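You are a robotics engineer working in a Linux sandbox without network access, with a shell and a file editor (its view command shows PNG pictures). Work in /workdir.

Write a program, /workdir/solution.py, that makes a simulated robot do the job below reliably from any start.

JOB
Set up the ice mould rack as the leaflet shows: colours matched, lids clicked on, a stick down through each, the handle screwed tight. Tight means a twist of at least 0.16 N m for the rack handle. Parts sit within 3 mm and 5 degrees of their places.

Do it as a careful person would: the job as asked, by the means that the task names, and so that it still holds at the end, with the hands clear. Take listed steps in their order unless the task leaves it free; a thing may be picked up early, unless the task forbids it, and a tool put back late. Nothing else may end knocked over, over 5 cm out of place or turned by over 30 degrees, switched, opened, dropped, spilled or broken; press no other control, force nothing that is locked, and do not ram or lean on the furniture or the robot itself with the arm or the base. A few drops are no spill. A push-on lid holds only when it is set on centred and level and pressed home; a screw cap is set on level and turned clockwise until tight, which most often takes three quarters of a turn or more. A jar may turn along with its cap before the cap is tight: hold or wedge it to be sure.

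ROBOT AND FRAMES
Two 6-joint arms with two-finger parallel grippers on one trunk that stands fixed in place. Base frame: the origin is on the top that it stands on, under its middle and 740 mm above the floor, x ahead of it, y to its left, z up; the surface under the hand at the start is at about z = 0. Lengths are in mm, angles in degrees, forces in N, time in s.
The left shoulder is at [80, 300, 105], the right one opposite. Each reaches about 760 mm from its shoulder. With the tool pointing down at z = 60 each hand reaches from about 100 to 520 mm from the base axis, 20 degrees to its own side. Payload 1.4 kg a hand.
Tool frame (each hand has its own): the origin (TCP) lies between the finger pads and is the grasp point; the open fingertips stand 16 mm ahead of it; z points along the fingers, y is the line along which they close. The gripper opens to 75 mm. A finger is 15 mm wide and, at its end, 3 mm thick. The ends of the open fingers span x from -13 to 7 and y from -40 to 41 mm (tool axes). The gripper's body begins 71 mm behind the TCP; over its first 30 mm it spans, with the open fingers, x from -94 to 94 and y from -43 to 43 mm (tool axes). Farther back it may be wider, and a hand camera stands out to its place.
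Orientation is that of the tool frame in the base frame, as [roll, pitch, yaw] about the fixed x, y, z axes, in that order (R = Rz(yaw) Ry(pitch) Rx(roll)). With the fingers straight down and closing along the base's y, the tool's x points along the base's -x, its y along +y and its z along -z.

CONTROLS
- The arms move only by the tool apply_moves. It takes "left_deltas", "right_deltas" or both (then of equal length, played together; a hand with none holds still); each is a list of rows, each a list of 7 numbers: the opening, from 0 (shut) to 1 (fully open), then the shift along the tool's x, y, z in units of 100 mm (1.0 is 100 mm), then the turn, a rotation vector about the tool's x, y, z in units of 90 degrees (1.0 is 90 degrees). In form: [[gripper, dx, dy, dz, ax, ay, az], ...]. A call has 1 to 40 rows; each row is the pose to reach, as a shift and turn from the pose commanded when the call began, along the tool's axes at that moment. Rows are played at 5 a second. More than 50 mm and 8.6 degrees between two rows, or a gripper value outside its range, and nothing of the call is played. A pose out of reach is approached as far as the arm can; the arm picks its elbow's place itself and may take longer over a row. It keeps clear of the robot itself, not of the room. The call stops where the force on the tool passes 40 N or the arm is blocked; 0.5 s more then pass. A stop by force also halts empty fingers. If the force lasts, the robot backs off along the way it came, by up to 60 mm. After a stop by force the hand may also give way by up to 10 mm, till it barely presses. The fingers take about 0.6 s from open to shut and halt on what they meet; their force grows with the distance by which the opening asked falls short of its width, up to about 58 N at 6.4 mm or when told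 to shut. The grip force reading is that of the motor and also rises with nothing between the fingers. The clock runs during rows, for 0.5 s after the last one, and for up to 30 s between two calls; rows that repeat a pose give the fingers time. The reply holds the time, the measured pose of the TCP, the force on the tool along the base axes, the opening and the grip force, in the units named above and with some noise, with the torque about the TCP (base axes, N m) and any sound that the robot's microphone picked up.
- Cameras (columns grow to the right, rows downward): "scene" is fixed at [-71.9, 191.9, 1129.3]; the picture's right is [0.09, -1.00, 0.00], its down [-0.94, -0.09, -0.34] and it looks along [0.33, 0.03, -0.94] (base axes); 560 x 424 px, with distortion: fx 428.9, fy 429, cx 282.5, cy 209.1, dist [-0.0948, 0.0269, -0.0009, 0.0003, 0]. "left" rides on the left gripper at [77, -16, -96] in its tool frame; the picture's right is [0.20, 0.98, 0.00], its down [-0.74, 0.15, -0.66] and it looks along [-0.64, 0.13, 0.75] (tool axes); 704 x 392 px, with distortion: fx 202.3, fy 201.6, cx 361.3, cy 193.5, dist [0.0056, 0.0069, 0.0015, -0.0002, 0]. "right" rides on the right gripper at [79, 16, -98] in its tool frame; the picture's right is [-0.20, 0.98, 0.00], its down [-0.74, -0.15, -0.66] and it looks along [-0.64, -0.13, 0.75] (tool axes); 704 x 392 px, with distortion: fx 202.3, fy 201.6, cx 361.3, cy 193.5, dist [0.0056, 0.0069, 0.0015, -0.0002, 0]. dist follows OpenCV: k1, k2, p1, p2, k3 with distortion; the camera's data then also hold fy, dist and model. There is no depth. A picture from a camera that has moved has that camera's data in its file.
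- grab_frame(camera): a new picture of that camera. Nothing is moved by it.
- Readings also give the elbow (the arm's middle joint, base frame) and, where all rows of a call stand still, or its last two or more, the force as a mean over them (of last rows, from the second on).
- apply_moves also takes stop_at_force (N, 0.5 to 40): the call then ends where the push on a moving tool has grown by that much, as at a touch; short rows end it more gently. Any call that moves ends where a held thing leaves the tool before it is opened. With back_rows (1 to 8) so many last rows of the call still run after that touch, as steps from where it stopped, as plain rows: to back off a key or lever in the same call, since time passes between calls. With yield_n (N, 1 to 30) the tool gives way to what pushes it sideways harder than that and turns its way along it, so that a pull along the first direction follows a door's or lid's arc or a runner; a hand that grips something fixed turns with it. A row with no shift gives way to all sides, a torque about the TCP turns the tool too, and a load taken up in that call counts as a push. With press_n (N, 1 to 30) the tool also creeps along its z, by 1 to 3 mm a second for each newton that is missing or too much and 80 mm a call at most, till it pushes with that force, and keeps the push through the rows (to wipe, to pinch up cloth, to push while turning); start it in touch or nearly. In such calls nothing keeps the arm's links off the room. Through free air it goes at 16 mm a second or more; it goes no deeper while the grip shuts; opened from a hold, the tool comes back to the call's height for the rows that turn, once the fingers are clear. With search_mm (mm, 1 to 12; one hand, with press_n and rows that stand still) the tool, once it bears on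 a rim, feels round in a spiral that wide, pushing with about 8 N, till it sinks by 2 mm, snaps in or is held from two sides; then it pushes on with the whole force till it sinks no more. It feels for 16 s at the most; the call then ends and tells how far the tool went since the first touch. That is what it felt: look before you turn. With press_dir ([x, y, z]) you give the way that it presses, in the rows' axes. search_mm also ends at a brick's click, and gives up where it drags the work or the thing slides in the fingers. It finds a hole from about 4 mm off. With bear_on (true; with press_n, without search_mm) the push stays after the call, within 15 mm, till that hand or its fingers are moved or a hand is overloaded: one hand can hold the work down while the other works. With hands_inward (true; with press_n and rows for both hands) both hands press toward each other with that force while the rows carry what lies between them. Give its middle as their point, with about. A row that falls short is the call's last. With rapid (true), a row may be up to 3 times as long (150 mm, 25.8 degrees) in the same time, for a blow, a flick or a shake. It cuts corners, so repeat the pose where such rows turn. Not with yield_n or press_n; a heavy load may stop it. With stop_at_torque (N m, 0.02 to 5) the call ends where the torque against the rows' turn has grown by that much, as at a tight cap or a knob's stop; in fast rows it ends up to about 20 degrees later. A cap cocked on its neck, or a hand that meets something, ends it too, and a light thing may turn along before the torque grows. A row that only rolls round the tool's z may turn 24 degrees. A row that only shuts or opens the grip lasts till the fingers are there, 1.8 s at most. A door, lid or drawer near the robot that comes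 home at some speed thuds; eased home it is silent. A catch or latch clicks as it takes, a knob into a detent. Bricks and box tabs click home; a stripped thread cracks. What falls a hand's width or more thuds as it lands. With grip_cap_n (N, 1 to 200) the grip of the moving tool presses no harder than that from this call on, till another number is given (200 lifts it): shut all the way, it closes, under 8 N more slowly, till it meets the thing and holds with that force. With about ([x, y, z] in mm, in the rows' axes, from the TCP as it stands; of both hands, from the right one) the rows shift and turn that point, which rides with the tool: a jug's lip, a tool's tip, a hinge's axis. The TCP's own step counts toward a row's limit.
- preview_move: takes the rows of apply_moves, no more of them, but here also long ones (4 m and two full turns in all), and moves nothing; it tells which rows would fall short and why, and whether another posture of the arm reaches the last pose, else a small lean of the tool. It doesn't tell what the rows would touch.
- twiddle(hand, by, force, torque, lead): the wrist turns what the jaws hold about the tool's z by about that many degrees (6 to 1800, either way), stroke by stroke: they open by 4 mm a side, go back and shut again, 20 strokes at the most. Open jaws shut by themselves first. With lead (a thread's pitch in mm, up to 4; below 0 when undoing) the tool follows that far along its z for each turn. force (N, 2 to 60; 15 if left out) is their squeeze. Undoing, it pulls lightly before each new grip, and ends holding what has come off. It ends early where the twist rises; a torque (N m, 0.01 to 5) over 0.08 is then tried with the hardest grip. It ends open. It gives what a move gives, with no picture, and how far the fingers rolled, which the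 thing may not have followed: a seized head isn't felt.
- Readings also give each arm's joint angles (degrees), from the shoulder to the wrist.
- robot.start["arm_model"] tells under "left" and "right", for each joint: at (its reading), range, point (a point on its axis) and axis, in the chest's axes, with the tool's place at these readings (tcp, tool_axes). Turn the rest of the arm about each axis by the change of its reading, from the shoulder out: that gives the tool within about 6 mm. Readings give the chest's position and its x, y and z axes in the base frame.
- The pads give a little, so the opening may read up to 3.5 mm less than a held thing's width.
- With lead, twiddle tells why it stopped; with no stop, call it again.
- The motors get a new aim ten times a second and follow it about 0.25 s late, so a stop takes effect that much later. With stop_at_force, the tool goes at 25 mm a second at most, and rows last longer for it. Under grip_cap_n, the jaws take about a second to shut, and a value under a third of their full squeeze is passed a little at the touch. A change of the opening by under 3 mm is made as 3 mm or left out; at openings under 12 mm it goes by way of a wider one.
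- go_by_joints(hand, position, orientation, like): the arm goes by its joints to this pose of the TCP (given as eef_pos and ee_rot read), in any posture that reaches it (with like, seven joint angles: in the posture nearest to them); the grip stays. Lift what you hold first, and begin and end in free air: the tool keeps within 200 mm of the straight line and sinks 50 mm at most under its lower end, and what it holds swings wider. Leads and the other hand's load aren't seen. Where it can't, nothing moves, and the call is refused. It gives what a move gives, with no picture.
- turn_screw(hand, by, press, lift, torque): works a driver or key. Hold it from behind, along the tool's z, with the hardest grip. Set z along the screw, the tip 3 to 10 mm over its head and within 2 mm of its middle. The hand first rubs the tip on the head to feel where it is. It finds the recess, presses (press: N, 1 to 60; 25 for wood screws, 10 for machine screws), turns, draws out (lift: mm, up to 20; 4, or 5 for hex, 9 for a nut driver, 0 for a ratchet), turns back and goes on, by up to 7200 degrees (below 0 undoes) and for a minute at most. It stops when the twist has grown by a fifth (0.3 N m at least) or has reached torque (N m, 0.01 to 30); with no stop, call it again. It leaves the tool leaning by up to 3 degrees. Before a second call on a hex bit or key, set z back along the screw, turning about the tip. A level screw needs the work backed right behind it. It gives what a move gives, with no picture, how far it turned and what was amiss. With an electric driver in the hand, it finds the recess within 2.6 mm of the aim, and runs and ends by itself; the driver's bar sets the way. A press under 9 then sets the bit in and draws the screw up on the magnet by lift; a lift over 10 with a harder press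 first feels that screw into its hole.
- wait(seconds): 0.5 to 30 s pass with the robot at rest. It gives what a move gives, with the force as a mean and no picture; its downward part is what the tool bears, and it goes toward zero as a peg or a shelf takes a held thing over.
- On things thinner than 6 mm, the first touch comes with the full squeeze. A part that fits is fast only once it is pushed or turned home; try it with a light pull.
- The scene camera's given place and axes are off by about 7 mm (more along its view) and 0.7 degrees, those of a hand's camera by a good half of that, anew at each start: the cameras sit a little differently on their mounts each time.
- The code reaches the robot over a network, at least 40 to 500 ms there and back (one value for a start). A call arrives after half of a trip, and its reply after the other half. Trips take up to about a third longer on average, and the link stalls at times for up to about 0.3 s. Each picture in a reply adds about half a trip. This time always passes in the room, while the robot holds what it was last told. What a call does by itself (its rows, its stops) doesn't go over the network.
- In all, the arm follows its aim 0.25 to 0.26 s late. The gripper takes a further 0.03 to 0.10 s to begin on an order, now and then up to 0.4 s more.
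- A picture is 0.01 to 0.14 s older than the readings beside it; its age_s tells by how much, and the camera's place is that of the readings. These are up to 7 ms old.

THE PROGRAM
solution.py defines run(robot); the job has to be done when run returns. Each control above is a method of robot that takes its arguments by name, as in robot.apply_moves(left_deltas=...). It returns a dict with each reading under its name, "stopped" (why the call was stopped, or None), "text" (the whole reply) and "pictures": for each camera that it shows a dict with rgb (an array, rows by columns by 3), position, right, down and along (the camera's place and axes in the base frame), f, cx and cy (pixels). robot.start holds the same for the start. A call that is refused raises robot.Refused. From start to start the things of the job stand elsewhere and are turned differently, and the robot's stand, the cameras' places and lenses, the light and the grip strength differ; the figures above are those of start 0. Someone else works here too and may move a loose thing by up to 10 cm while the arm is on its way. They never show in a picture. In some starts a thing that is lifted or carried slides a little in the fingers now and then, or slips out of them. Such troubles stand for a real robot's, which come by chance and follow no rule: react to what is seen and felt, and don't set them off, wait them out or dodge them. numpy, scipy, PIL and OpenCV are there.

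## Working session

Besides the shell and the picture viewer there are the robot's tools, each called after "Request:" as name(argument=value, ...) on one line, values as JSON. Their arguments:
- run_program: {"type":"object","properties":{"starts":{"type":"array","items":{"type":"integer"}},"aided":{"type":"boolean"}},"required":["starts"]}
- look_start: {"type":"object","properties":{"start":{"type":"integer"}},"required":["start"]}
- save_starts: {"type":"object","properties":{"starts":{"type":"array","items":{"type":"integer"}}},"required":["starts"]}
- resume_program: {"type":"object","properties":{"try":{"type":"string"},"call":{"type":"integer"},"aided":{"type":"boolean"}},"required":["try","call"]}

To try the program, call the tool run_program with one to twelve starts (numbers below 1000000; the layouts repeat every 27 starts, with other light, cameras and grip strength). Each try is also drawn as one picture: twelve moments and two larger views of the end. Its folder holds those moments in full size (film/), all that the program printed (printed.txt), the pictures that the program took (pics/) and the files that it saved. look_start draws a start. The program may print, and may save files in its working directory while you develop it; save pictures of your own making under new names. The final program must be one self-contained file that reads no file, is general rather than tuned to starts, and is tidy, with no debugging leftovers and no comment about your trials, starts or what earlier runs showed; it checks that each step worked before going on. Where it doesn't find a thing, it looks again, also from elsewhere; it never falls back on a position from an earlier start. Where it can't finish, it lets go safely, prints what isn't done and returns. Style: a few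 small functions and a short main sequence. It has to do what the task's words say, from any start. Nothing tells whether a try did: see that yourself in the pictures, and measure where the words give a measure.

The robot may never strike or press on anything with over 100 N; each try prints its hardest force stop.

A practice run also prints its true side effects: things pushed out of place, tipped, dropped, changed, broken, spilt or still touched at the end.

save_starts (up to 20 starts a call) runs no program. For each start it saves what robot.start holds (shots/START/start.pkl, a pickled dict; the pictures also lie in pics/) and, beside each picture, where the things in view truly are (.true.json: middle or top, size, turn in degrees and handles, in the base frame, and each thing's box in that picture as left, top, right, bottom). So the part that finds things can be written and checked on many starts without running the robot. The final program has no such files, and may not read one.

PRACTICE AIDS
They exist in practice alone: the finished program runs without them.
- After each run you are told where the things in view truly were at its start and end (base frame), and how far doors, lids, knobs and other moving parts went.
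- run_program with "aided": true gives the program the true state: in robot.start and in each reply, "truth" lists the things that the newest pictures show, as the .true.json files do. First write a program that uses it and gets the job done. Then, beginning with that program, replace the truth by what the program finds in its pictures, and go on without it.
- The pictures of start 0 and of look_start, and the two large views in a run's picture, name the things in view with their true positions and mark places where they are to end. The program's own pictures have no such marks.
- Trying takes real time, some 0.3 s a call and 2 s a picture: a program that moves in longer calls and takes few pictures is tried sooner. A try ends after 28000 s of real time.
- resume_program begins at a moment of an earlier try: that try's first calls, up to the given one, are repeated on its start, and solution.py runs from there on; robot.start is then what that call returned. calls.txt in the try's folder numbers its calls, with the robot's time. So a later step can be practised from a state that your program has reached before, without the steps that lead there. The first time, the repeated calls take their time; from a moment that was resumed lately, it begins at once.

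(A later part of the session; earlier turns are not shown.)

```bash
cd /workdir/dev/src; cat a_geo.py b_view.py c_room.py d_arm.py e_plan.py
```

```text
from contextlib import suppress
from copy import copy

import cv2
import numpy as np
from scipy import ndimage
from scipy.optimize import linear_sum_assignment

X, Y, Z = np.eye(3)
DOWN = np.diag([-1.0, 1.0, -1.0])


def unit(v):
    v = np.asarray(v, float)
    return v / (np.linalg.norm(v, axis=-1, keepdims=True) + 1e-12)


def spin(axis, degrees):
    """Rotation (or a stack of them) about a unit axis."""
    a = np.radians(np.asarray(degrees, float))[..., None, None]
    k = np.cross(np.eye(3), axis)
    return np.eye(3) + np.sin(a) * k + (1 - np.cos(a)) * (k @ k)


def rot(degrees):
    """Rotation from a rotation vector in degrees."""
    return cv2.Rodrigues(np.radians(np.asarray(degrees, float)))[0]


def rotvec(R):
    return np.degrees(cv2.Rodrigues(np.ascontiguousarray(R[:3, :3]))[0].ravel())


def pose(R=np.eye(3), p=(0, 0, 0)):
    R, p = np.asarray(R, float), np.asarray(p, float)
    T = np.zeros(np.broadcast_shapes(R.shape[:-2], p.shape[:-1]) + (4, 4))
    T[..., :3, :3], T[..., :3, 3], T[..., 3, 3] = R, p, 1
    return T


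def shift(*p):
    return pose(p=p if len(p) == 3 else p[0])


def level_pose(x, y, yaw, z=0.0):
    return pose(spin(Z, yaw), (x, y, z))


def tilt_of(place):
    return np.degrees(np.arccos(np.clip(place[2, 2], -1, 1)))


def inv(T):
    return np.linalg.inv(T)


def apply(T, points):
    return np.asarray(points, float) @ np.swapaxes(T[..., :3, :3], -1, -2) + (T[:3, 3] if T.ndim == 2 else T[..., None, :3, 3])


def nudged(T, x):
    """T shifted by x[:3] and turned by x[3:], both in its own axes."""
    return T @ pose(rot(x[3:]), x[:3])


def gap(A, B):
    """The step from A to B in A's axes, as nudged takes it."""
    D = inv(A) @ B
    return np.r_[D[:3, 3], rotvec(D)]


def heading(v):
    return np.degrees(np.arctan2(v[..., 1], v[..., 0]))


def wrap(degrees, period=360):
    return (degrees + period / 2) % period - period / 2


def ramp(value, low, high):
    return np.clip((value - low) / (high - low), 0, 1)


def grid(*ranges):
    return np.stack(np.meshgrid(*ranges, indexing="ij"), -1).astype(float)


def circle(radius, z=0.0, n=48):
    a = np.arange(n) * 2 * np.pi / n
    return np.c_[radius * np.cos(a), radius * np.sin(a), np.full(n, float(z))]


def drum(radius, low, high):
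    return np.r_[circle(radius, low, 64), circle(radius, high, 64)]


# The arm: shoulder offset, upper arm, forearm, wrist link, and the TCP seen from the wrist.
SHOULDER, UPPER, FOREARM, WRIST, REACH = 20.0, 264.0, np.array([245.0, 0, 60]), 74.0, np.array([44.0, 0, 166.3])
LIMITS = np.array([[-145, 145], [-88, 118], [2, 175], [-88, 88], [-88, 88], [-118, 118]], float)


def chain(base, q):
    """For joint angles q (any leading shape): the places of shoulder, elbow and the two wrist joints, and the tool's pose."""
    q = np.moveaxis(np.asarray(q, float), -1, 0)
    yaw, fore = spin(Z, q[0]), q[1] + q[2] - 90
    last = yaw @ spin(Y, fore + q[3])
    links = [yaw @ (SHOULDER * X), yaw @ spin(Y, q[1]) @ (UPPER * Z), yaw @ spin(Y, fore) @ FOREARM, last @ (WRIST * X)]
    joints = base + np.cumsum(links, 0)
    R = last @ spin(Z, q[4]) @ spin(X, q[5]) @ spin(Y, 90)
    return joints, pose(R, joints[-1] + R @ REACH)


def forward(base, q):
    return chain(base, q)[1]


def inverse(base, T):
    """Joint angles for tool poses T; NaN where the arm is too short."""
    wrist = T[..., :3, 3] - T[..., :3, :3] @ REACH - base
    yaw = heading(wrist)
    R = spin(Z, -yaw) @ T[..., :3, :3]
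    pitch = np.degrees(np.arctan2(-R[..., 2, 2], R[..., 0, 2]))
    side = np.degrees(np.arcsin(np.clip(R[..., 1, 2], -1, 1)))
    rest = spin(Z, -side) @ spin(Y, -pitch) @ R
    r = np.hypot(wrist[..., 0], wrist[..., 1]) - SHOULDER - WRIST * np.cos(np.radians(pitch))
    z = wrist[..., 2] + WRIST * np.sin(np.radians(pitch))
    d, fore = np.hypot(r, z), np.linalg.norm(FOREARM)
    with np.errstate(invalid="ignore"):
        upper = np.degrees(np.arctan2(r, z) - np.arccos((d * d + UPPER ** 2 - fore ** 2) / (2 * d * UPPER)))
        elbow = np.degrees(np.arccos((d * d - UPPER ** 2 - fore ** 2) / (2 * UPPER * fore)) + np.arctan2(FOREARM[2], FOREARM[0]))
    roll = np.degrees(np.arctan2(rest[..., 2, 1], rest[..., 1, 1]))
    return np.stack([yaw, upper, elbow, wrap(pitch - upper - elbow + 90), side, roll], -1)


def slack(q):
    """Degrees left to the nearest joint limit; negative when out of reach."""
    return np.nan_to_num(np.minimum(q - LIMITS[:, 0], LIMITS[:, 1] - q), nan=-99).min(-1)


def leaning(azimuth, tilt, roll=0.0, side=0.0):
    """Tool axes: fingers down, leaning by tilt toward the azimuth and by side across it, then rolled."""
    return spin(Z, azimuth) @ spin(Y, -np.asarray(tilt)) @ spin(X, side) @ spin(Z, roll) @ DOWN


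class ArmModel:
    """Where an arm's tool and camera truly are for given joint readings."""

    SPREAD = np.array([0.7, 0.7, 0.7, 3, 3, 3, 2, 2, 2, 4, 4, 6, 0.5, 0.5, 0.5])

    def __init__(self, base, start, mount):
        self.base, self.given_mount = np.asarray(base, float), mount
        self.first = inverse(self.base, start)
        self.errors = np.zeros(15)  # of the six joints, the tool's first place, the camera's place and its turn

    def foot(self, errors=None):
        errors = self.errors if errors is None else errors
        return errors[6:9] + forward(self.base, self.first)[:3, 3] - forward(0, self.first + errors[:6])[:3, 3]

    def tool_at(self, q, errors=None):
        errors = self.errors if errors is None else errors
        return forward(self.foot(errors), q + errors[:6])

    def joints_for(self, T):
        return inverse(self.foot(), T) - self.errors[:6]

    def mount(self, errors=None):
        return nudged(self.given_mount, (self.errors if errors is None else errors)[9:])


def box(low, high):
    return grid(*zip(low, high)).reshape(-1, 3)


def hand_pieces(width):
    """The hand as convex pieces, each given by its corners in the tool's axes."""
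    tip = np.array([[x, y, z] for z, xs, ys in ((16, (-7, 5), (0, 3)), (-7, (-28, 7), (0, 8)), (-55, (-58, 8), (2, 26)), (-68, (-58, 8), (2, 26)))
                    for x in xs for y in ys], float)
    heel = box((-92, 2, -70), (-50, 28, -54))
    fingers = [(piece + width / 2 * Y) * [1, side, 1] for side in (1, -1) for piece in (tip, heel)]
    return fingers + [box((-95, -48, -95), (3, 48, -62)), box((-76, -32, -160), (-12, 32, -95))]


# ---------------------------------------------------------------- pictures

PURPLE, ORANGE, GREEN, STEEL, PALE = range(5)
COLOURS = ("purple ", "orange ", "green ", "", "")


def balanced(rgb):
    """A picture with its grain smoothed and the light's own colour taken out."""
    rgb = cv2.GaussianBlur(np.float32(rgb), (0, 0), 0.65)
    some = rgb[::3, ::3].reshape(-1, 3)
    greys = some[(some.min(1) > 0.68 * some.max(1)) & (some.max(1) < 245) & (some.max(1) > 40)]
    cast = np.median(greys / greys.mean(1, keepdims=True), 0) if len(greys) > 200 else np.ones(3)
    return np.uint8(np.clip(rgb / (1 + (cast - 1) * ramp(rgb.max(-1, keepdims=True), 250, 210)) + 0.5, 0, 255))


def brightness(rgb):
    return rgb.mean(-1)


def chroma(rgb):
    return np.ptp(rgb, axis=-1)


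def greyness(rgb):
    return ramp(chroma(rgb) / (rgb.max(-1) + 15), 0.32, 0.15)


def warmth(rgb):
    return (rgb[..., 0] - rgb[..., 2]) / np.interp(rgb[..., 1], [0, 30, 70, 130, 255], [25, 45, 70, 90, 90])


def yellowness(rgb):
    """About 0.5 for the table's wood, and 0.7 for that of the boards and sticks."""
    return (rgb[..., 1] - rgb[..., 2]) / np.maximum(rgb[..., 0] - rgb[..., 2], 1)


def hue(rgb, colour):
    """How near the hue is to purple, orange or green, from 0 to 1, however pale it is."""
    r, g, b = np.moveaxis(rgb, -1, 0)
    floor = 3 + 0.04 * g
    if colour == PURPLE:
        return ramp(b - g, floor, 2.5 * floor) * ramp(r - g, -0.1 * floor, floor) * ramp((b - g) / (abs(r - g) + 4), 0.45, 0.7)
    if colour == ORANGE:
        return ramp(r - b, 2 * floor, 4 * floor) * ramp(r - g, -floor, 0) * ramp(g - b, 0, floor)
    return ramp(g - b, floor, 3 * floor) * ramp(g - r, 0.1 * floor, floor)


def camera_pose(picture):
    u, _, v = np.linalg.svd(np.c_[picture["right"], picture["down"], picture["along"]])
    return pose(u @ v, picture["position"])


class View:
    """A hand camera's picture, with the joint angles and the opening that were read for it."""

    TABLE = grid(range(20, 500, 8), range(-300, 500, 8), [0])

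    def __init__(self, picture, arm):
        self.arm, self.q, self.width = arm, arm.q.copy(), arm.width
        self.focal, self.centre = np.array([picture["f"], picture["fy"]]), np.array([picture["cx"], picture["cy"]])
        self.dist = np.array(picture["dist"], float)
        self.pixels = cv2.cvtColor(balanced(picture["rgb"]), cv2.COLOR_RGB2RGBA)
        self.place()
        table = warmth(self.at(self.TABLE))
        arm.wood = np.r_[arm.wood, table[table > 0.45]][-20000:]
        self.wood = np.median(arm.wood)

    def place(self):
        """Works out where the camera was, and blanks the pixels that the robot's own hand covers."""
        self.tool = self.arm.tool_at(self.q)
        self.camera = self.tool @ self.arm.mount()
        self.eye = self.camera[:3, 3]
        mask = np.full(self.pixels.shape[:2], 255, np.uint8)
        for corners in hand_pieces(self.width):
            uv = self.project(apply(self.tool, corners))
            cv2.fillConvexPoly(mask, cv2.convexHull(np.int32(uv[np.isfinite(uv[:, 0])])), 0)
        self.pixels[..., 3] = cv2.erode(mask, np.ones((5, 5)))

    def project(self, points):
        p = (np.asarray(points, float) - self.eye) @ self.camera[:3, :3]
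        depth = np.where(p[..., 2] > 0.3 * np.linalg.norm(p, axis=-1), p[..., 2], np.nan)
        x, y, (k1, k2, p1, p2, k3) = p[..., 0] / depth, p[..., 1] / depth, self.dist
        r = x * x + y * y
        grow = 1 + r * (k1 + r * (k2 + r * k3))
        bent = [x * grow + 2 * p1 * x * y + p2 * (r + 2 * x * x), y * grow + p1 * (r + 2 * y * y) + 2 * p2 * x * y]
        return np.stack(bent, -1) * self.focal + self.centre

    def on_level(self, uv, z):
        """Where the ray through a pixel meets the height z."""
        flat = cv2.undistortPoints(((uv - self.centre) / self.focal).reshape(1, 1, 2), np.eye(3), self.dist)
        ray = self.camera[:3, :3] @ np.r_[flat[0, 0], 1]
        return self.eye + ray * (z - self.eye[2]) / min(ray[2], -1e-3)

    def scale(self, point):
        """Pixels per millimetre at a point."""
        return self.focal[0] / max((point - self.eye) @ self.camera[:3, 2], 20)

    def colours(self, uv=None):
        """The colours at pixel places of any shape, or all of them; NaN outside the picture and on the hand."""
        found = self.pixels
        if uv is not None:
            flat = np.clip(np.nan_to_num(uv, nan=-9), -9, 9999).reshape(-1, 2).astype(np.float32)
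            found = cv2.remap(found, np.resize(flat, (len(flat) // 512 + 1, 512, 2)), None, cv2.INTER_LINEAR)
            found = found.reshape(-1, 4)[:len(flat)].reshape(*uv.shape[:-1], 4)
        return np.where(found[..., 3:] > 250, np.float32(found[..., :3]), np.float32("nan"))

    def at(self, points):
        return self.colours(self.project(points))

    def woodiness(self, rgb):
        yellow = yellowness(rgb)
        return ramp(yellow, 0.3, 0.4) * ramp(yellow, 1, 0.85) * ramp(warmth(rgb) / self.wood, 1.55, 1.3) * (1 - greyness(rgb))

    def tint(self, rgb, colour):
        """How well colours fit a part, from 0 to 1; orange has to stand out from the wood of the table."""
        if colour == PURPLE:
            r, g, b = np.moveaxis(rgb, -1, 0)
            return ramp((b - g + 0.2 * (r - g)) / (g + 15), 0.06, 0.2) * ramp((r - g) / (g + 15), 0.03, 0.15)
        if colour == ORANGE:
            return hue(rgb, ORANGE) * ramp(warmth(rgb) / self.wood, 1.25, 1.55)
        if colour == PALE:
            return self.woodiness(rgb) * ramp(yellowness(rgb), 0.55, 0.62)
        return hue(rgb, GREEN) if colour == GREEN else greyness(rgb)


def edge_marks(view, points, uv, normal, reach, feature=None, sign=None, half=None):
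    """Looks across an outline, reach pixels to each side, for a step. Gives marks (point, pixel found, normal) and the steps' heights.

    With a sign, only steps count where the feature falls (1) or rises (-1) along the normal.
    With half, it looks for a strip that is twice so many pixels wide."""
    steps = np.arange(-reach - 1, reach + 1.01, 0.5)

    def falls(uv):
        profile = view.colours(uv[:, None] + normal[:, None] * steps[:, None])
        profile = feature(profile) if feature else profile
        fall = profile[:, :-2] - profile[:, 2:]
        return np.linalg.norm(fall, axis=-1) if sign is None else np.maximum(fall * sign, 0)
    fall = falls(uv) if half is None else np.sqrt(falls(uv - normal * half) * falls(uv + normal * half))
    seen, fall, steps = np.isfinite(fall).all(1), np.nan_to_num(fall), steps[1:-1]
    best = (fall * (1 - 0.4 * (steps / (reach + 1)) ** 2)).argmax(1)
    height = fall[np.arange(len(best)), best]
    weight = np.maximum(fall - 0.4 * height[:, None], 0) * (abs(steps - steps[best, None]) <= 1.5)
    offset = (weight * steps).sum(1) / (weight.sum(1) + 1e-9)
    return np.c_[points, uv + normal * offset[:, None], normal], np.where(seen, height, np.nan)


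def outline(view, place, corners, count=48):
    """Points along the outline of a convex shape: in its own axes, as pixels, and the outward normals there."""
    uv = view.project(apply(place, corners))
    if not np.isfinite(uv).all():
        return np.zeros((0, 3)), np.zeros((0, 2)), np.zeros((0, 2))
    hull = cv2.convexHull(uv.astype(np.float32), returnPoints=False)[:, 0]
    ahead = np.roll(hull, -1)
    lengths = np.linalg.norm(uv[ahead] - uv[hull], axis=1)
    at = (np.arange(count) + 0.5) * lengths.sum() / count
    side = np.searchsorted(lengths.cumsum(), at)
    back = ((lengths.cumsum()[side] - at) / lengths[side])[:, None]
    points = corners[hull[side]] * back + corners[ahead[side]] * (1 - back)
    return points, view.project(apply(place, points)), unit(uv[ahead[side]] - uv[hull[side]])[:, ::-1] * [1, -1]


def line(view, place, points, direction):
    """Like an outline, for points on straight lines that run in this direction."""
    uv = view.project(apply(place, points))
    return points, uv, unit(view.project(apply(place, points + direction)) - uv)[:, ::-1] * [1, -1]


def misses(view, marks, place):
    """How many pixels each mark lies off the thing's outline."""
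    return ((view.project(apply(place, marks[:, :3])) - marks[:, 3:5]) * marks[:, 5:7]).sum(1)


def solve(residuals, spread, scale=1.0, start=None, rounds=4):
    """Robust least squares for small corrections whose likely size is known."""
    spread = np.asarray(spread, float)
    x = np.zeros(len(spread)) if start is None else np.array(start, float)
    for _ in range(rounds):
        miss = residuals(x)
        slope = np.nan_to_num([(residuals(x + step) - miss) / 1e-4 for step in 1e-4 * np.diag(spread)]) / scale
< truncated lines 362-425 >
...n]
            x, y, z = self.places[n, :3, :3].T @ (flat - self.places[n, :3, 3]).T
            x, y, beyond = np.maximum(abs(x) - half_x, 0), np.maximum(abs(y) - half_y, 0), np.maximum(low - z, z - top)
            aside = np.sqrt(x * x + y * y) - low_radius - (top_radius - low_radius) * ramp(z, low, top)
            least = np.minimum(least, np.where((aside > 0) & (beyond > 0), np.sqrt(aside ** 2 + beyond ** 2), np.maximum(aside, beyond)))
        return least.reshape(points.shape[:-1])

    def clearance(self, balls):
        """For each row of balls, the least distance to a solid, the clutter or the table, up to FAR."""
        least = np.minimum(self.distance(balls[..., :3], self.FAR + 45), balls[..., 2] - FLOOR)
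        if self.clutter is not None:
            least = np.minimum(least, self.clutter.distance(balls[..., :3]))
        return np.minimum(least - balls[..., 3], self.FAR).min(-1)

    def hide(self, points, eye):
        """Which of the points a solid hides from the eye, or nearly."""
        depths = np.r_[5:60:4, 60:170:7]
        rays = points[:, None] + unit(eye - points)[:, None] * depths[:, None]
        return (self.distance(rays, 4) < np.minimum(depths / 5, 3)).any(1)


# ---------------------------------------------------------------- moving

class Trouble(Exception):
    """A step has not worked."""


def steps(start, end, mm, degrees):
    """Joint angles from start (left out) to end, so close together that the tool moves by this much at most."""
    tools = forward(0, np.linspace(start, end, 9))
    shifts = np.linalg.norm(np.diff(tools[:, :3, 3], axis=0), axis=1)
    turns = np.degrees(np.linalg.norm(np.diff(tools[:, :3, :3], axis=0), axis=(1, 2))) / 2 ** 0.5
    return np.linspace(start, end, 2 + int(8 * max(shifts.max() / mm, turns.max() / degrees)))[1:]


def along(points, mm, degrees):
    return np.vstack([steps(start, end, mm, degrees) for start, end in zip(points, points[1:])])


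class Arm(ArmModel):
    """One arm with its hand. Poses are true ones; joint angles are those that are read."""

    PLAY = np.array([0.2, 0.48, 0.4, 0.28, 0.28, 0.25])  # how far friction keeps each joint behind its aim
    STIFFNESS = np.radians([80, 80, 80, 10, 10, 10]) * 1000  # N mm for each degree that a joint is off its aim

    def __init__(self, robot, hand):
        self.robot, self.hand, self.side = robot, hand, 1 if hand == "left" else -1
        start = self.read_pose(robot.start)
        super().__init__((60, 300 * self.side, 105), start, inv(start) @ camera_pose(robot.start["pictures"][hand]))
        self.heard = ""
        self.read(robot.start)
        self.rest = self.joints_for(self.over(50 if hand == "left" else -25, 290, 230, 23))
        self.aim, self.trust, self.opening = self.q.copy(), np.ones(6), 75.0
        self.wood = np.ones(1)  # how warm the table has looked to its camera
        self.held = self.grip = None  # the part in the fingers, and its pose in the tool's axes

    def read_pose(self, reply):
        roll, pitch, yaw = reply[self.hand + "_ee_rot"]
        return pose(spin(Z, yaw) @ spin(Y, pitch) @ spin(X, roll), reply[self.hand + "_eef_pos"])

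    def read(self, reply):
        self.reply, self.q = reply, inverse(self.base, self.read_pose(reply))
        self.width, self.force = reply[self.hand + "_grip_width"], np.array(reply[self.hand + "_wrist_force"])
        self.heard += "".join(line for line in reply["text"].splitlines() if "heard" in line)

    @property
    def tool(self):
        return self.tool_at(self.q)

    @property
    def carried(self):
        return None if self.held is None else moved_balls(self.grip, self.held.balls)

    def look(self):
        if self.held:
            self.held.place = self.tool @ self.grip
        return View(self.robot.grab_frame(camera=self.hand)["pictures"][self.hand], self)

    def send(self, aims, **options):
        """Plays rows that take the joints' aims through these angles."""
        for first in range(0, len(aims), 40):
            rows = [[self.opening / 75, *gap(forward(0, self.aim), T) / np.repeat([100, 90], 3)] for T in forward(0, aims[first:first + 40])]
            self.read(self.robot.apply_moves(**{self.hand + "_deltas": np.array(rows).tolist()}, **options))
            self.aim = aims[first:first + 40][-1].copy()
            if self.reply["stopped"] or "short by" in self.reply["text"]:
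                self.aim, self.trust = self.q.copy(), np.zeros(6)
                raise Trouble(self.reply["stopped"] or "the arm fell short")

    def follow(self, path, free=True):
        """Takes the joints through these angles, with their aims leading by the play."""
        lead, aims = np.clip(self.aim - self.q, -self.PLAY, self.PLAY), [self.aim]
        for last, q in zip([self.q, *path], path):
            lead = np.clip(lead + 8 * (q - last), -self.PLAY, self.PLAY)
            aims.append(q + lead)
        before = self.q
        self.send(along(aims, 40, 7.5))
        if free:
            settled = (abs(self.q - before) > 2) & (abs(lead) == self.PLAY)
            self.aim -= settled * (1 - 0.8 * self.trust) * (self.aim - self.q - lead)
            self.trust[settled] = 1

    def straight(self, T, free=True, mm=12):
        """Takes the tool along a straight line to T."""
        step = gap(self.tool, T)
        count = 1 + int(max(np.linalg.norm(step[:3]) / mm, np.linalg.norm(step[3:]) / 6))
        path = self.joints_for(np.array([nudged(self.tool, step * part) for part in np.linspace(0, 1, count + 1)[1:]]))
        if slack(path).min() < -1:
            raise Trouble("the way is out of reach")
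        self.follow(path, free)

    def settle(self, T, point=(0, 0, 0), within=1.0):
        """Corrects the joints till this point of the tool is where T has it."""
        goal = self.joints_for(T)
        for attempt in range(6):
            if np.linalg.norm(apply(self.tool, point) - apply(T, point)) < within * (1 + attempt / 8) and abs(goal - self.q).max() < 0.6:
                break
            beyond = np.where(abs(goal - self.q) > 0.1, goal + 0.8 * self.PLAY * np.sign(goal - self.q), self.q)
            self.send(along([self.aim, beyond, beyond, goal], 40, 7.5))
            self.aim += 0.5 * (self.q - goal)

    def loaded(self, q, point, newtons, twist=0.0):
        """The aims with which this point of the tool bears down so hard at q, and twists clockwise with so many N m."""
        tools = self.tool_at(q + 0.01 * np.eye(7, 6))
        lifts = apply(tools, [point])[:, 0, 2]
        turns = np.radians([rotvec(T[:3, :3] @ tools[6, :3, :3].T)[2] for T in tools[:6]])
        return q - (newtons * (lifts[:6] - lifts[6]) + 1000 * twist * turns) / np.radians(0.01) / self.STIFFNESS

    def push(self, point, newtons, twist=0.0):
        self.send(along([self.aim, self.loaded(self.q, point, newtons, twist)], 25, 5))

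    def fingers(self, opening, force=None):
        """Opens the fingers to this width, or shuts them with this force."""
        self.opening = float(opening)
        self.send(np.tile(self.aim, (1 if force is None else 3, 1)), **({} if force is None else {"grip_cap_n": force}))

    def balls(self, q, opening, carried=None):
        """The hand, the forearm and what is carried, as rows of balls for each set of joint angles."""
        joints, tool = chain(self.foot(), q + self.errors[:6])
        finger = FINGER + (0, opening / 2, 0, 0)
        hand = [CAMERA * (1, -self.side, 1, 1), BODY, finger, finger * (1, -1, 1, 1)] + ([] if carried is None else [carried])
        links = np.stack([joints[n] + (joints[n + 1] - joints[n]) * part for n, part in ((2, 0.5), (2, 0), (1, 0.75), (1, 0.5), (1, 0.25), (1, 0))], -2)
        return np.concatenate([moved_balls(tool, np.vstack(hand)), np.insert(links, 3, 45, -1)], -2)

    def own_room(self, q, opening):
        """How far the hand keeps from where the robot stops it short of the arm's own base and upper arm."""
        joints, tool = chain(self.base * Z, q)
        finger = GUARD[:3] + (0, opening / 2, 0, 0)
        balls = moved_balls(tool, np.r_[finger, finger * (1, -1, 1, 1), GUARD[3:] * (1, self.side, 1, 1)])
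        centres, (shoulder, elbow) = balls[..., :3], joints[:2, ..., None, :]
        part = np.clip(((centres - shoulder) * (elbow - shoulder)).sum(-1, keepdims=True) / UPPER ** 2, 0, 1)
        upper = np.linalg.norm(centres - shoulder - part * (elbow - shoulder), axis=-1) - 30 + 33 * part[..., 0]
        foot, post = (np.linalg.norm(centres - np.clip(centres, -corner, corner), axis=-1) for corner in np.array([(21, 86, 54), (0, 0, 51)]))
        return (np.minimum(upper, np.minimum(foot, post - 25)) - balls[..., 3]).min(-1)

    def room(self, q, obstacles, opening, carried=None):
        return np.minimum(obstacles.clearance(self.balls(q, opening, carried)), self.own_room(q, opening) - 5)

    def solids(self):
        """The arm at rest, as the other one has to mind it."""
        joints, tool = chain(self.foot(), self.rest + self.errors[:6])
        links = [link_solid(start, end, 48) for start, end in zip(joints, joints[1:])]
        base = [(shift(*self.base[:2], 0), solid) for solid in ((0, 0, 52, 52, 0, 70), (0, 0, 46, 46, 70, 150))]
        return links + base + [(tool, (85, 35, 25, 25, -200, -55)), (tool, (30, 40, 25, 5, -55, 18))]

    def over(self, azimuth, radius, z, tilt=0.0, roll=0.0, side=0.0):
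        """A tool pose, told from the arm's own base."""
        return pose(leaning(azimuth, tilt, roll, side), (*self.base[:2], z) + spin(Z, azimuth) @ (radius * X))

    def ways_out(self, q):
        """Postures that lift the hand from q, the nearest first."""
        T, azimuth = self.tool_at(q), q[0]
        high = np.r_[q[0], self.joints_for(self.over(azimuth, 290, 235, 24))[1:5], q[5]]
        lifted = [shift(T[:3, 3] + up * Z - back * T[:3, 2]) @ pose(spin(spin(Z, azimuth) @ Y, -lean) @ T[:3, :3])
                  for up, back in ((25, 0), (0, 35), (55, 0), (20, 60), (90, 0), (130, 0)) for lean in (0, 12, 24)]
        ways = np.vstack([self.joints_for(np.array(lifted)), [(q + high) / 2, high]])
        ways = ways[slack(ways) > 1.5]
        return [[]] + [[way] for way in ways] + [[way, high] for way in ways[:-2:2]]

    def route(self, goal, obstacles):
        """Joint angles to pass on a way to the goal that keeps clear of the obstacles, or None."""
        carried, opening, known = self.carried, max(self.width, self.opening), {}
        ends = np.array([self.q, goal])
        rooms, places = self.room(ends, obstacles, opening, carried), forward(0, ends)[:, :3, 3]

        def clear(start, end):
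            if (key := (*start, *end)) not in known:
                q = steps(start, end, 14, 6)
                away = np.linalg.norm(forward(0, q)[:, None, :3, 3] - places, axis=-1)
                needed = np.minimum((np.minimum(rooms, 6) - 1.5 + 0.08 * away).min(1), 14)
                known[key] = all((self.room(q[n::3], obstacles, opening, carried) >= needed[n::3]).all() for n in range(min(3, len(q))))
            return known[key]
        routes = [[self.q, *out, *back[::-1], goal] for out in self.ways_out(self.q) for back in self.ways_out(goal)]
        for points in sorted(routes, key=lambda points: np.linalg.norm(np.diff(points, axis=0) * (1, 1, 1, 0.7, 0.7, 0.4), axis=1).sum() + 3 * len(points)):
            legs = list(zip(points, points[1:]))
            if all(known.get((*start, *end), True) for start, end in legs) and all(clear(*leg) for leg in [legs[0], *legs[:0:-1]]):
                return points[1:]
        return None

    def travel(self, T, obstacles):
        """Takes the tool to T through free air."""
        goal = self.joints_for(T)
        points = self.route(goal, obstacles) if slack(goal) > 0 else None
        if points is None:
            raise Trouble("there is no clear way")
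        path = np.vstack([np.r_[steps(start, end, 30, 6.5), [end]] for start, end in zip([self.q, *points], points)])
        self.follow(path)
        if abs(self.q - goal).max() > 3:
            raise Trouble("the arm did not get there")


# ---------------------------------------------------------------- choosing grips

class Grasp:
    """A way to hold a part: the tool's pose in the part's axes, which may be turned about the part's upright."""

    def __init__(self, tool, turns, width, opening, cost=0.0):
        self.turns, self.width, self.opening, self.cost = turns, width, opening, cost
        self.tools = pose(spin(Z, np.array(turns))) @ tool


def pinch(height, depth, lean, turn=0):
    """A tool pose that has this point of a part's upright so deep between the fingers, which lean about their closing line."""
    return pose(spin(Z, turn) @ spin(Y, lean) @ DOWN, height * Z) @ shift(0, 0, -depth)


ANY_WAY, EITHER_WAY = np.arange(0, 360, 11.25), (0, 180)


def accesses(arm, grasps, place, moves, obstacles, failures=()):
    """For each grasp of a part at this place: the cost of its best tool pose that can also make these shifts, and that pose."""
    which = np.concatenate([[n] * len(grasp.tools) for n, grasp in enumerate(grasps)])
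    tools = place @ np.concatenate([grasp.tools for grasp in grasps])
    q = arm.joints_for(pose(p=moves)[:, None] @ tools)
    spare, room = slack(q).min(0), np.full(len(tools), -1.0)
    for opening in {grasp.opening for grasp in grasps}:
        some = (spare > 2) & np.array([grasps[n].opening == opening for n in which])
        if some.any():
            room[some] = arm.room(q[:, some], obstacles, opening).min(0)
    q = np.nan_to_num(q[0])
    cost = 4 * ramp(room, 12, 1.5) ** 2 + 2 * ramp(spare, 8, 2) + ramp(q[:, 2], 50, 10) + abs(q[:, 4:]).sum(1) / 200
    cost[room < 1.5] = np.inf
    for failed in failures:
        cost += 2 * (np.linalg.norm((tools - failed)[:, :3] * (1, 1, 1, 0.02), axis=(1, 2)) < 0.6)
    best = [np.flatnonzero(which == n)[cost[which == n].argmin()] for n in range(len(grasps))]
    return cost[best] + [grasp.cost / 2 for grasp in grasps], tools[best]


def viewpoint(arm, point, R, obstacles, distance=85):
    """A free tool pose, turned about like R, that has a point well in the camera's view ahead of the fingers."""
    azimuth = heading(point - arm.base)
    roll = wrap(heading(R[:, 1]) - azimuth - 90)
    turns = np.array([spin(spin(Z, azimuth) @ Y, -lean) @ R for lean in (0, 10, 20)]
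                     + [leaning(azimuth, tilt, part * np.clip(roll, -105, 105)) for part in (1, 0.5, 0) for tilt in (0, 10, 20, 30, 40, 50)])
    tools = np.concatenate([pose(turns, point - turns @ (0.15 * ahead, 0, ahead)) for ahead in (distance, 0.75 * distance, 1.5 * distance)])
    q = arm.joints_for(tools)
    good = np.flatnonzero(slack(q) > 3)
    if len(good):
        cost = 8 * ramp(arm.room(q[good], obstacles, max(arm.opening, arm.width), arm.carried), 16, 0) + 3 * ramp(tools[good, 2, 3], 100, 60) + good / 20
        if cost.min() < 8:
            return tools[good[cost.argmin()]]
    raise Trouble("there is no place to look from")
```

```bash
cd /workdir/dev/src; tail -n 12 b_view.py; cat c_room.py
```

```text
    """Robust least squares for small corrections whose likely size is known."""
    spread = np.asarray(spread, float)
    x = np.zeros(len(spread)) if start is None else np.array(start, float)
    for _ in range(rounds):
        miss = residuals(x)
        slope = np.nan_to_num([(residuals(x + step) - miss) / 1e-4 for step in 1e-4 * np.diag(spread)]) / scale
        miss, move = np.nan_to_num(miss) / scale, np.zeros(len(x))
        for _ in range(4):
            weighted = slope / (1 + (miss + move @ slope) ** 2)
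            move = -np.linalg.solve(weighted @ slope.T + np.eye(len(x)), weighted @ miss + x / spread)
        x = x + move * spread
    return x


# ---------------------------------------------------------------- what stands in the way

# A solid is a box with rounded upright edges, given in the axes of the thing that it belongs to:
# half its length, half its width, the rounding's radius at its foot and at its top, its foot and its top.
MAST = [(shift(0, 0, 0), solid) for solid in ((0, 0, 52, 52, 0, 60), (0, 0, 30, 30, 60, 900))]
FLOOR = 5.0


def beads(*knots, count):
    """Balls (x, y, z, radius) evenly along each stretch between these."""
    return np.vstack([np.linspace(a, b, count, endpoint=False) for a, b in zip(knots, knots[1:])] + [knots[-1:]])


FINGER = np.vstack([beads((tip, 1.5, 14.5, 1.5), (waist, 4, -7, 4), (root, 14, -55, 13), count=4)
                    for tip, waist, root in ((3.5, 3, -4), (0.5, -6, -18), (-2.5, -15, -32), (-5.5, -24, -46))]
                   + [beads((-62, 15, -64, 15), (-80, 15, -64, 15), count=1)])
BODY = np.vstack([beads((-79, y, -79, 21), (-13, y, -79, 21), count=3) for y in (-32, -11, 11, 32)]
                 + [beads((-44, 0, -110, 36), (-44, 0, -180, 38), count=3), [(-84, 0, -112, 28)]])
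CAMERA = beads((86, 17, -106, 32), (60, 14, -130, 20), (-5, 0, -135, 20), count=2)


# The hand as the robot sees it when it stops it short of the arm's own base and upper arm: three balls on a finger, and the rest.
GUARD = np.array([(1, 2, 5, 27), (-4, 15, -60, 33), (-43, 1, -58, 46),
                  (91, -16, -110, 29), (83, -30, -110, 28), (-27, 2, -79, 61), (-49, -1, -173, 53), (38, -9, -114, 24)], float)


def moved_balls(T, balls):
    centres = apply(T, balls[:, :3])
    return np.concatenate([centres, np.broadcast_to(balls[:, 3:], centres.shape[:-1] + (1,))], -1)


def link_solid(start, end, radius):
    along = unit(end - start)
    across = unit(np.cross(along, (0.3, 0.5, 0.8)))
    return pose(np.c_[across, np.cross(along, across), along], start), (0, 0, radius, radius, -0.7 * radius, np.linalg.norm(end - start) + 0.7 * radius)


class Obstacles:
    """Solids, each with its pose, and the clutter on the table, to measure distances from."""

    FAR = 30.0

    def __init__(self, solids, clutter=None):
        self.places, self.sizes = (np.array(column, float) for column in zip(*solids))
        self.middles = self.places[:, :3, 3] + self.places[:, :3, 2] * self.sizes[:, 4:].mean(1, keepdims=True)
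        halves = np.c_[self.sizes[:, :2] + self.sizes[:, 2:4].max(1, keepdims=True), np.diff(self.sizes[:, 4:]) / 2]
        self.bounds = (abs(self.places[:, :3, :3]) @ halves[..., None])[..., 0]
        self.clutter = clutter

    def distance(self, points, within):
        """How far each point is from the nearest solid, where that is within so far."""
        flat = points.reshape(-1, 3)
        least = np.full(len(flat), float(within))
        near = (self.middles + self.bounds > flat.min(0, initial=9999) - within) & (self.middles - self.bounds < flat.max(0, initial=-9999) + within)
        for n in np.flatnonzero(near.all(1)):
            half_x, half_y, low_radius, top_radius, low, top = self.sizes[n]
            x, y, z = self.places[n, :3, :3].T @ (flat - self.places[n, :3, 3]).T
            x, y, beyond = np.maximum(abs(x) - half_x, 0), np.maximum(abs(y) - half_y, 0), np.maximum(low - z, z - top)
            aside = np.sqrt(x * x + y * y) - low_radius - (top_radius - low_radius) * ramp(z, low, top)
            least = np.minimum(least, np.where((aside > 0) & (beyond > 0), np.sqrt(aside ** 2 + beyond ** 2), np.maximum(aside, beyond)))
        return least.reshape(points.shape[:-1])

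    def clearance(self, balls):
        """For each row of balls, the least distance to a solid, the clutter or the table, up to FAR."""
        least = np.minimum(self.distance(balls[..., :3], self.FAR + 45), balls[..., 2] - FLOOR)
        if self.clutter is not None:
            least = np.minimum(least, self.clutter.distance(balls[..., :3]))
        return np.minimum(least - balls[..., 3], self.FAR).min(-1)

    def hide(self, points, eye):
        """Which of the points a solid hides from the eye, or nearly."""
        depths = np.r_[5:60:4, 60:170:7]
        rays = points[:, None] + unit(eye - points)[:, None] * depths[:, None]
        return (self.distance(rays, 4) < np.minimum(depths / 5, 3)).any(1)
```

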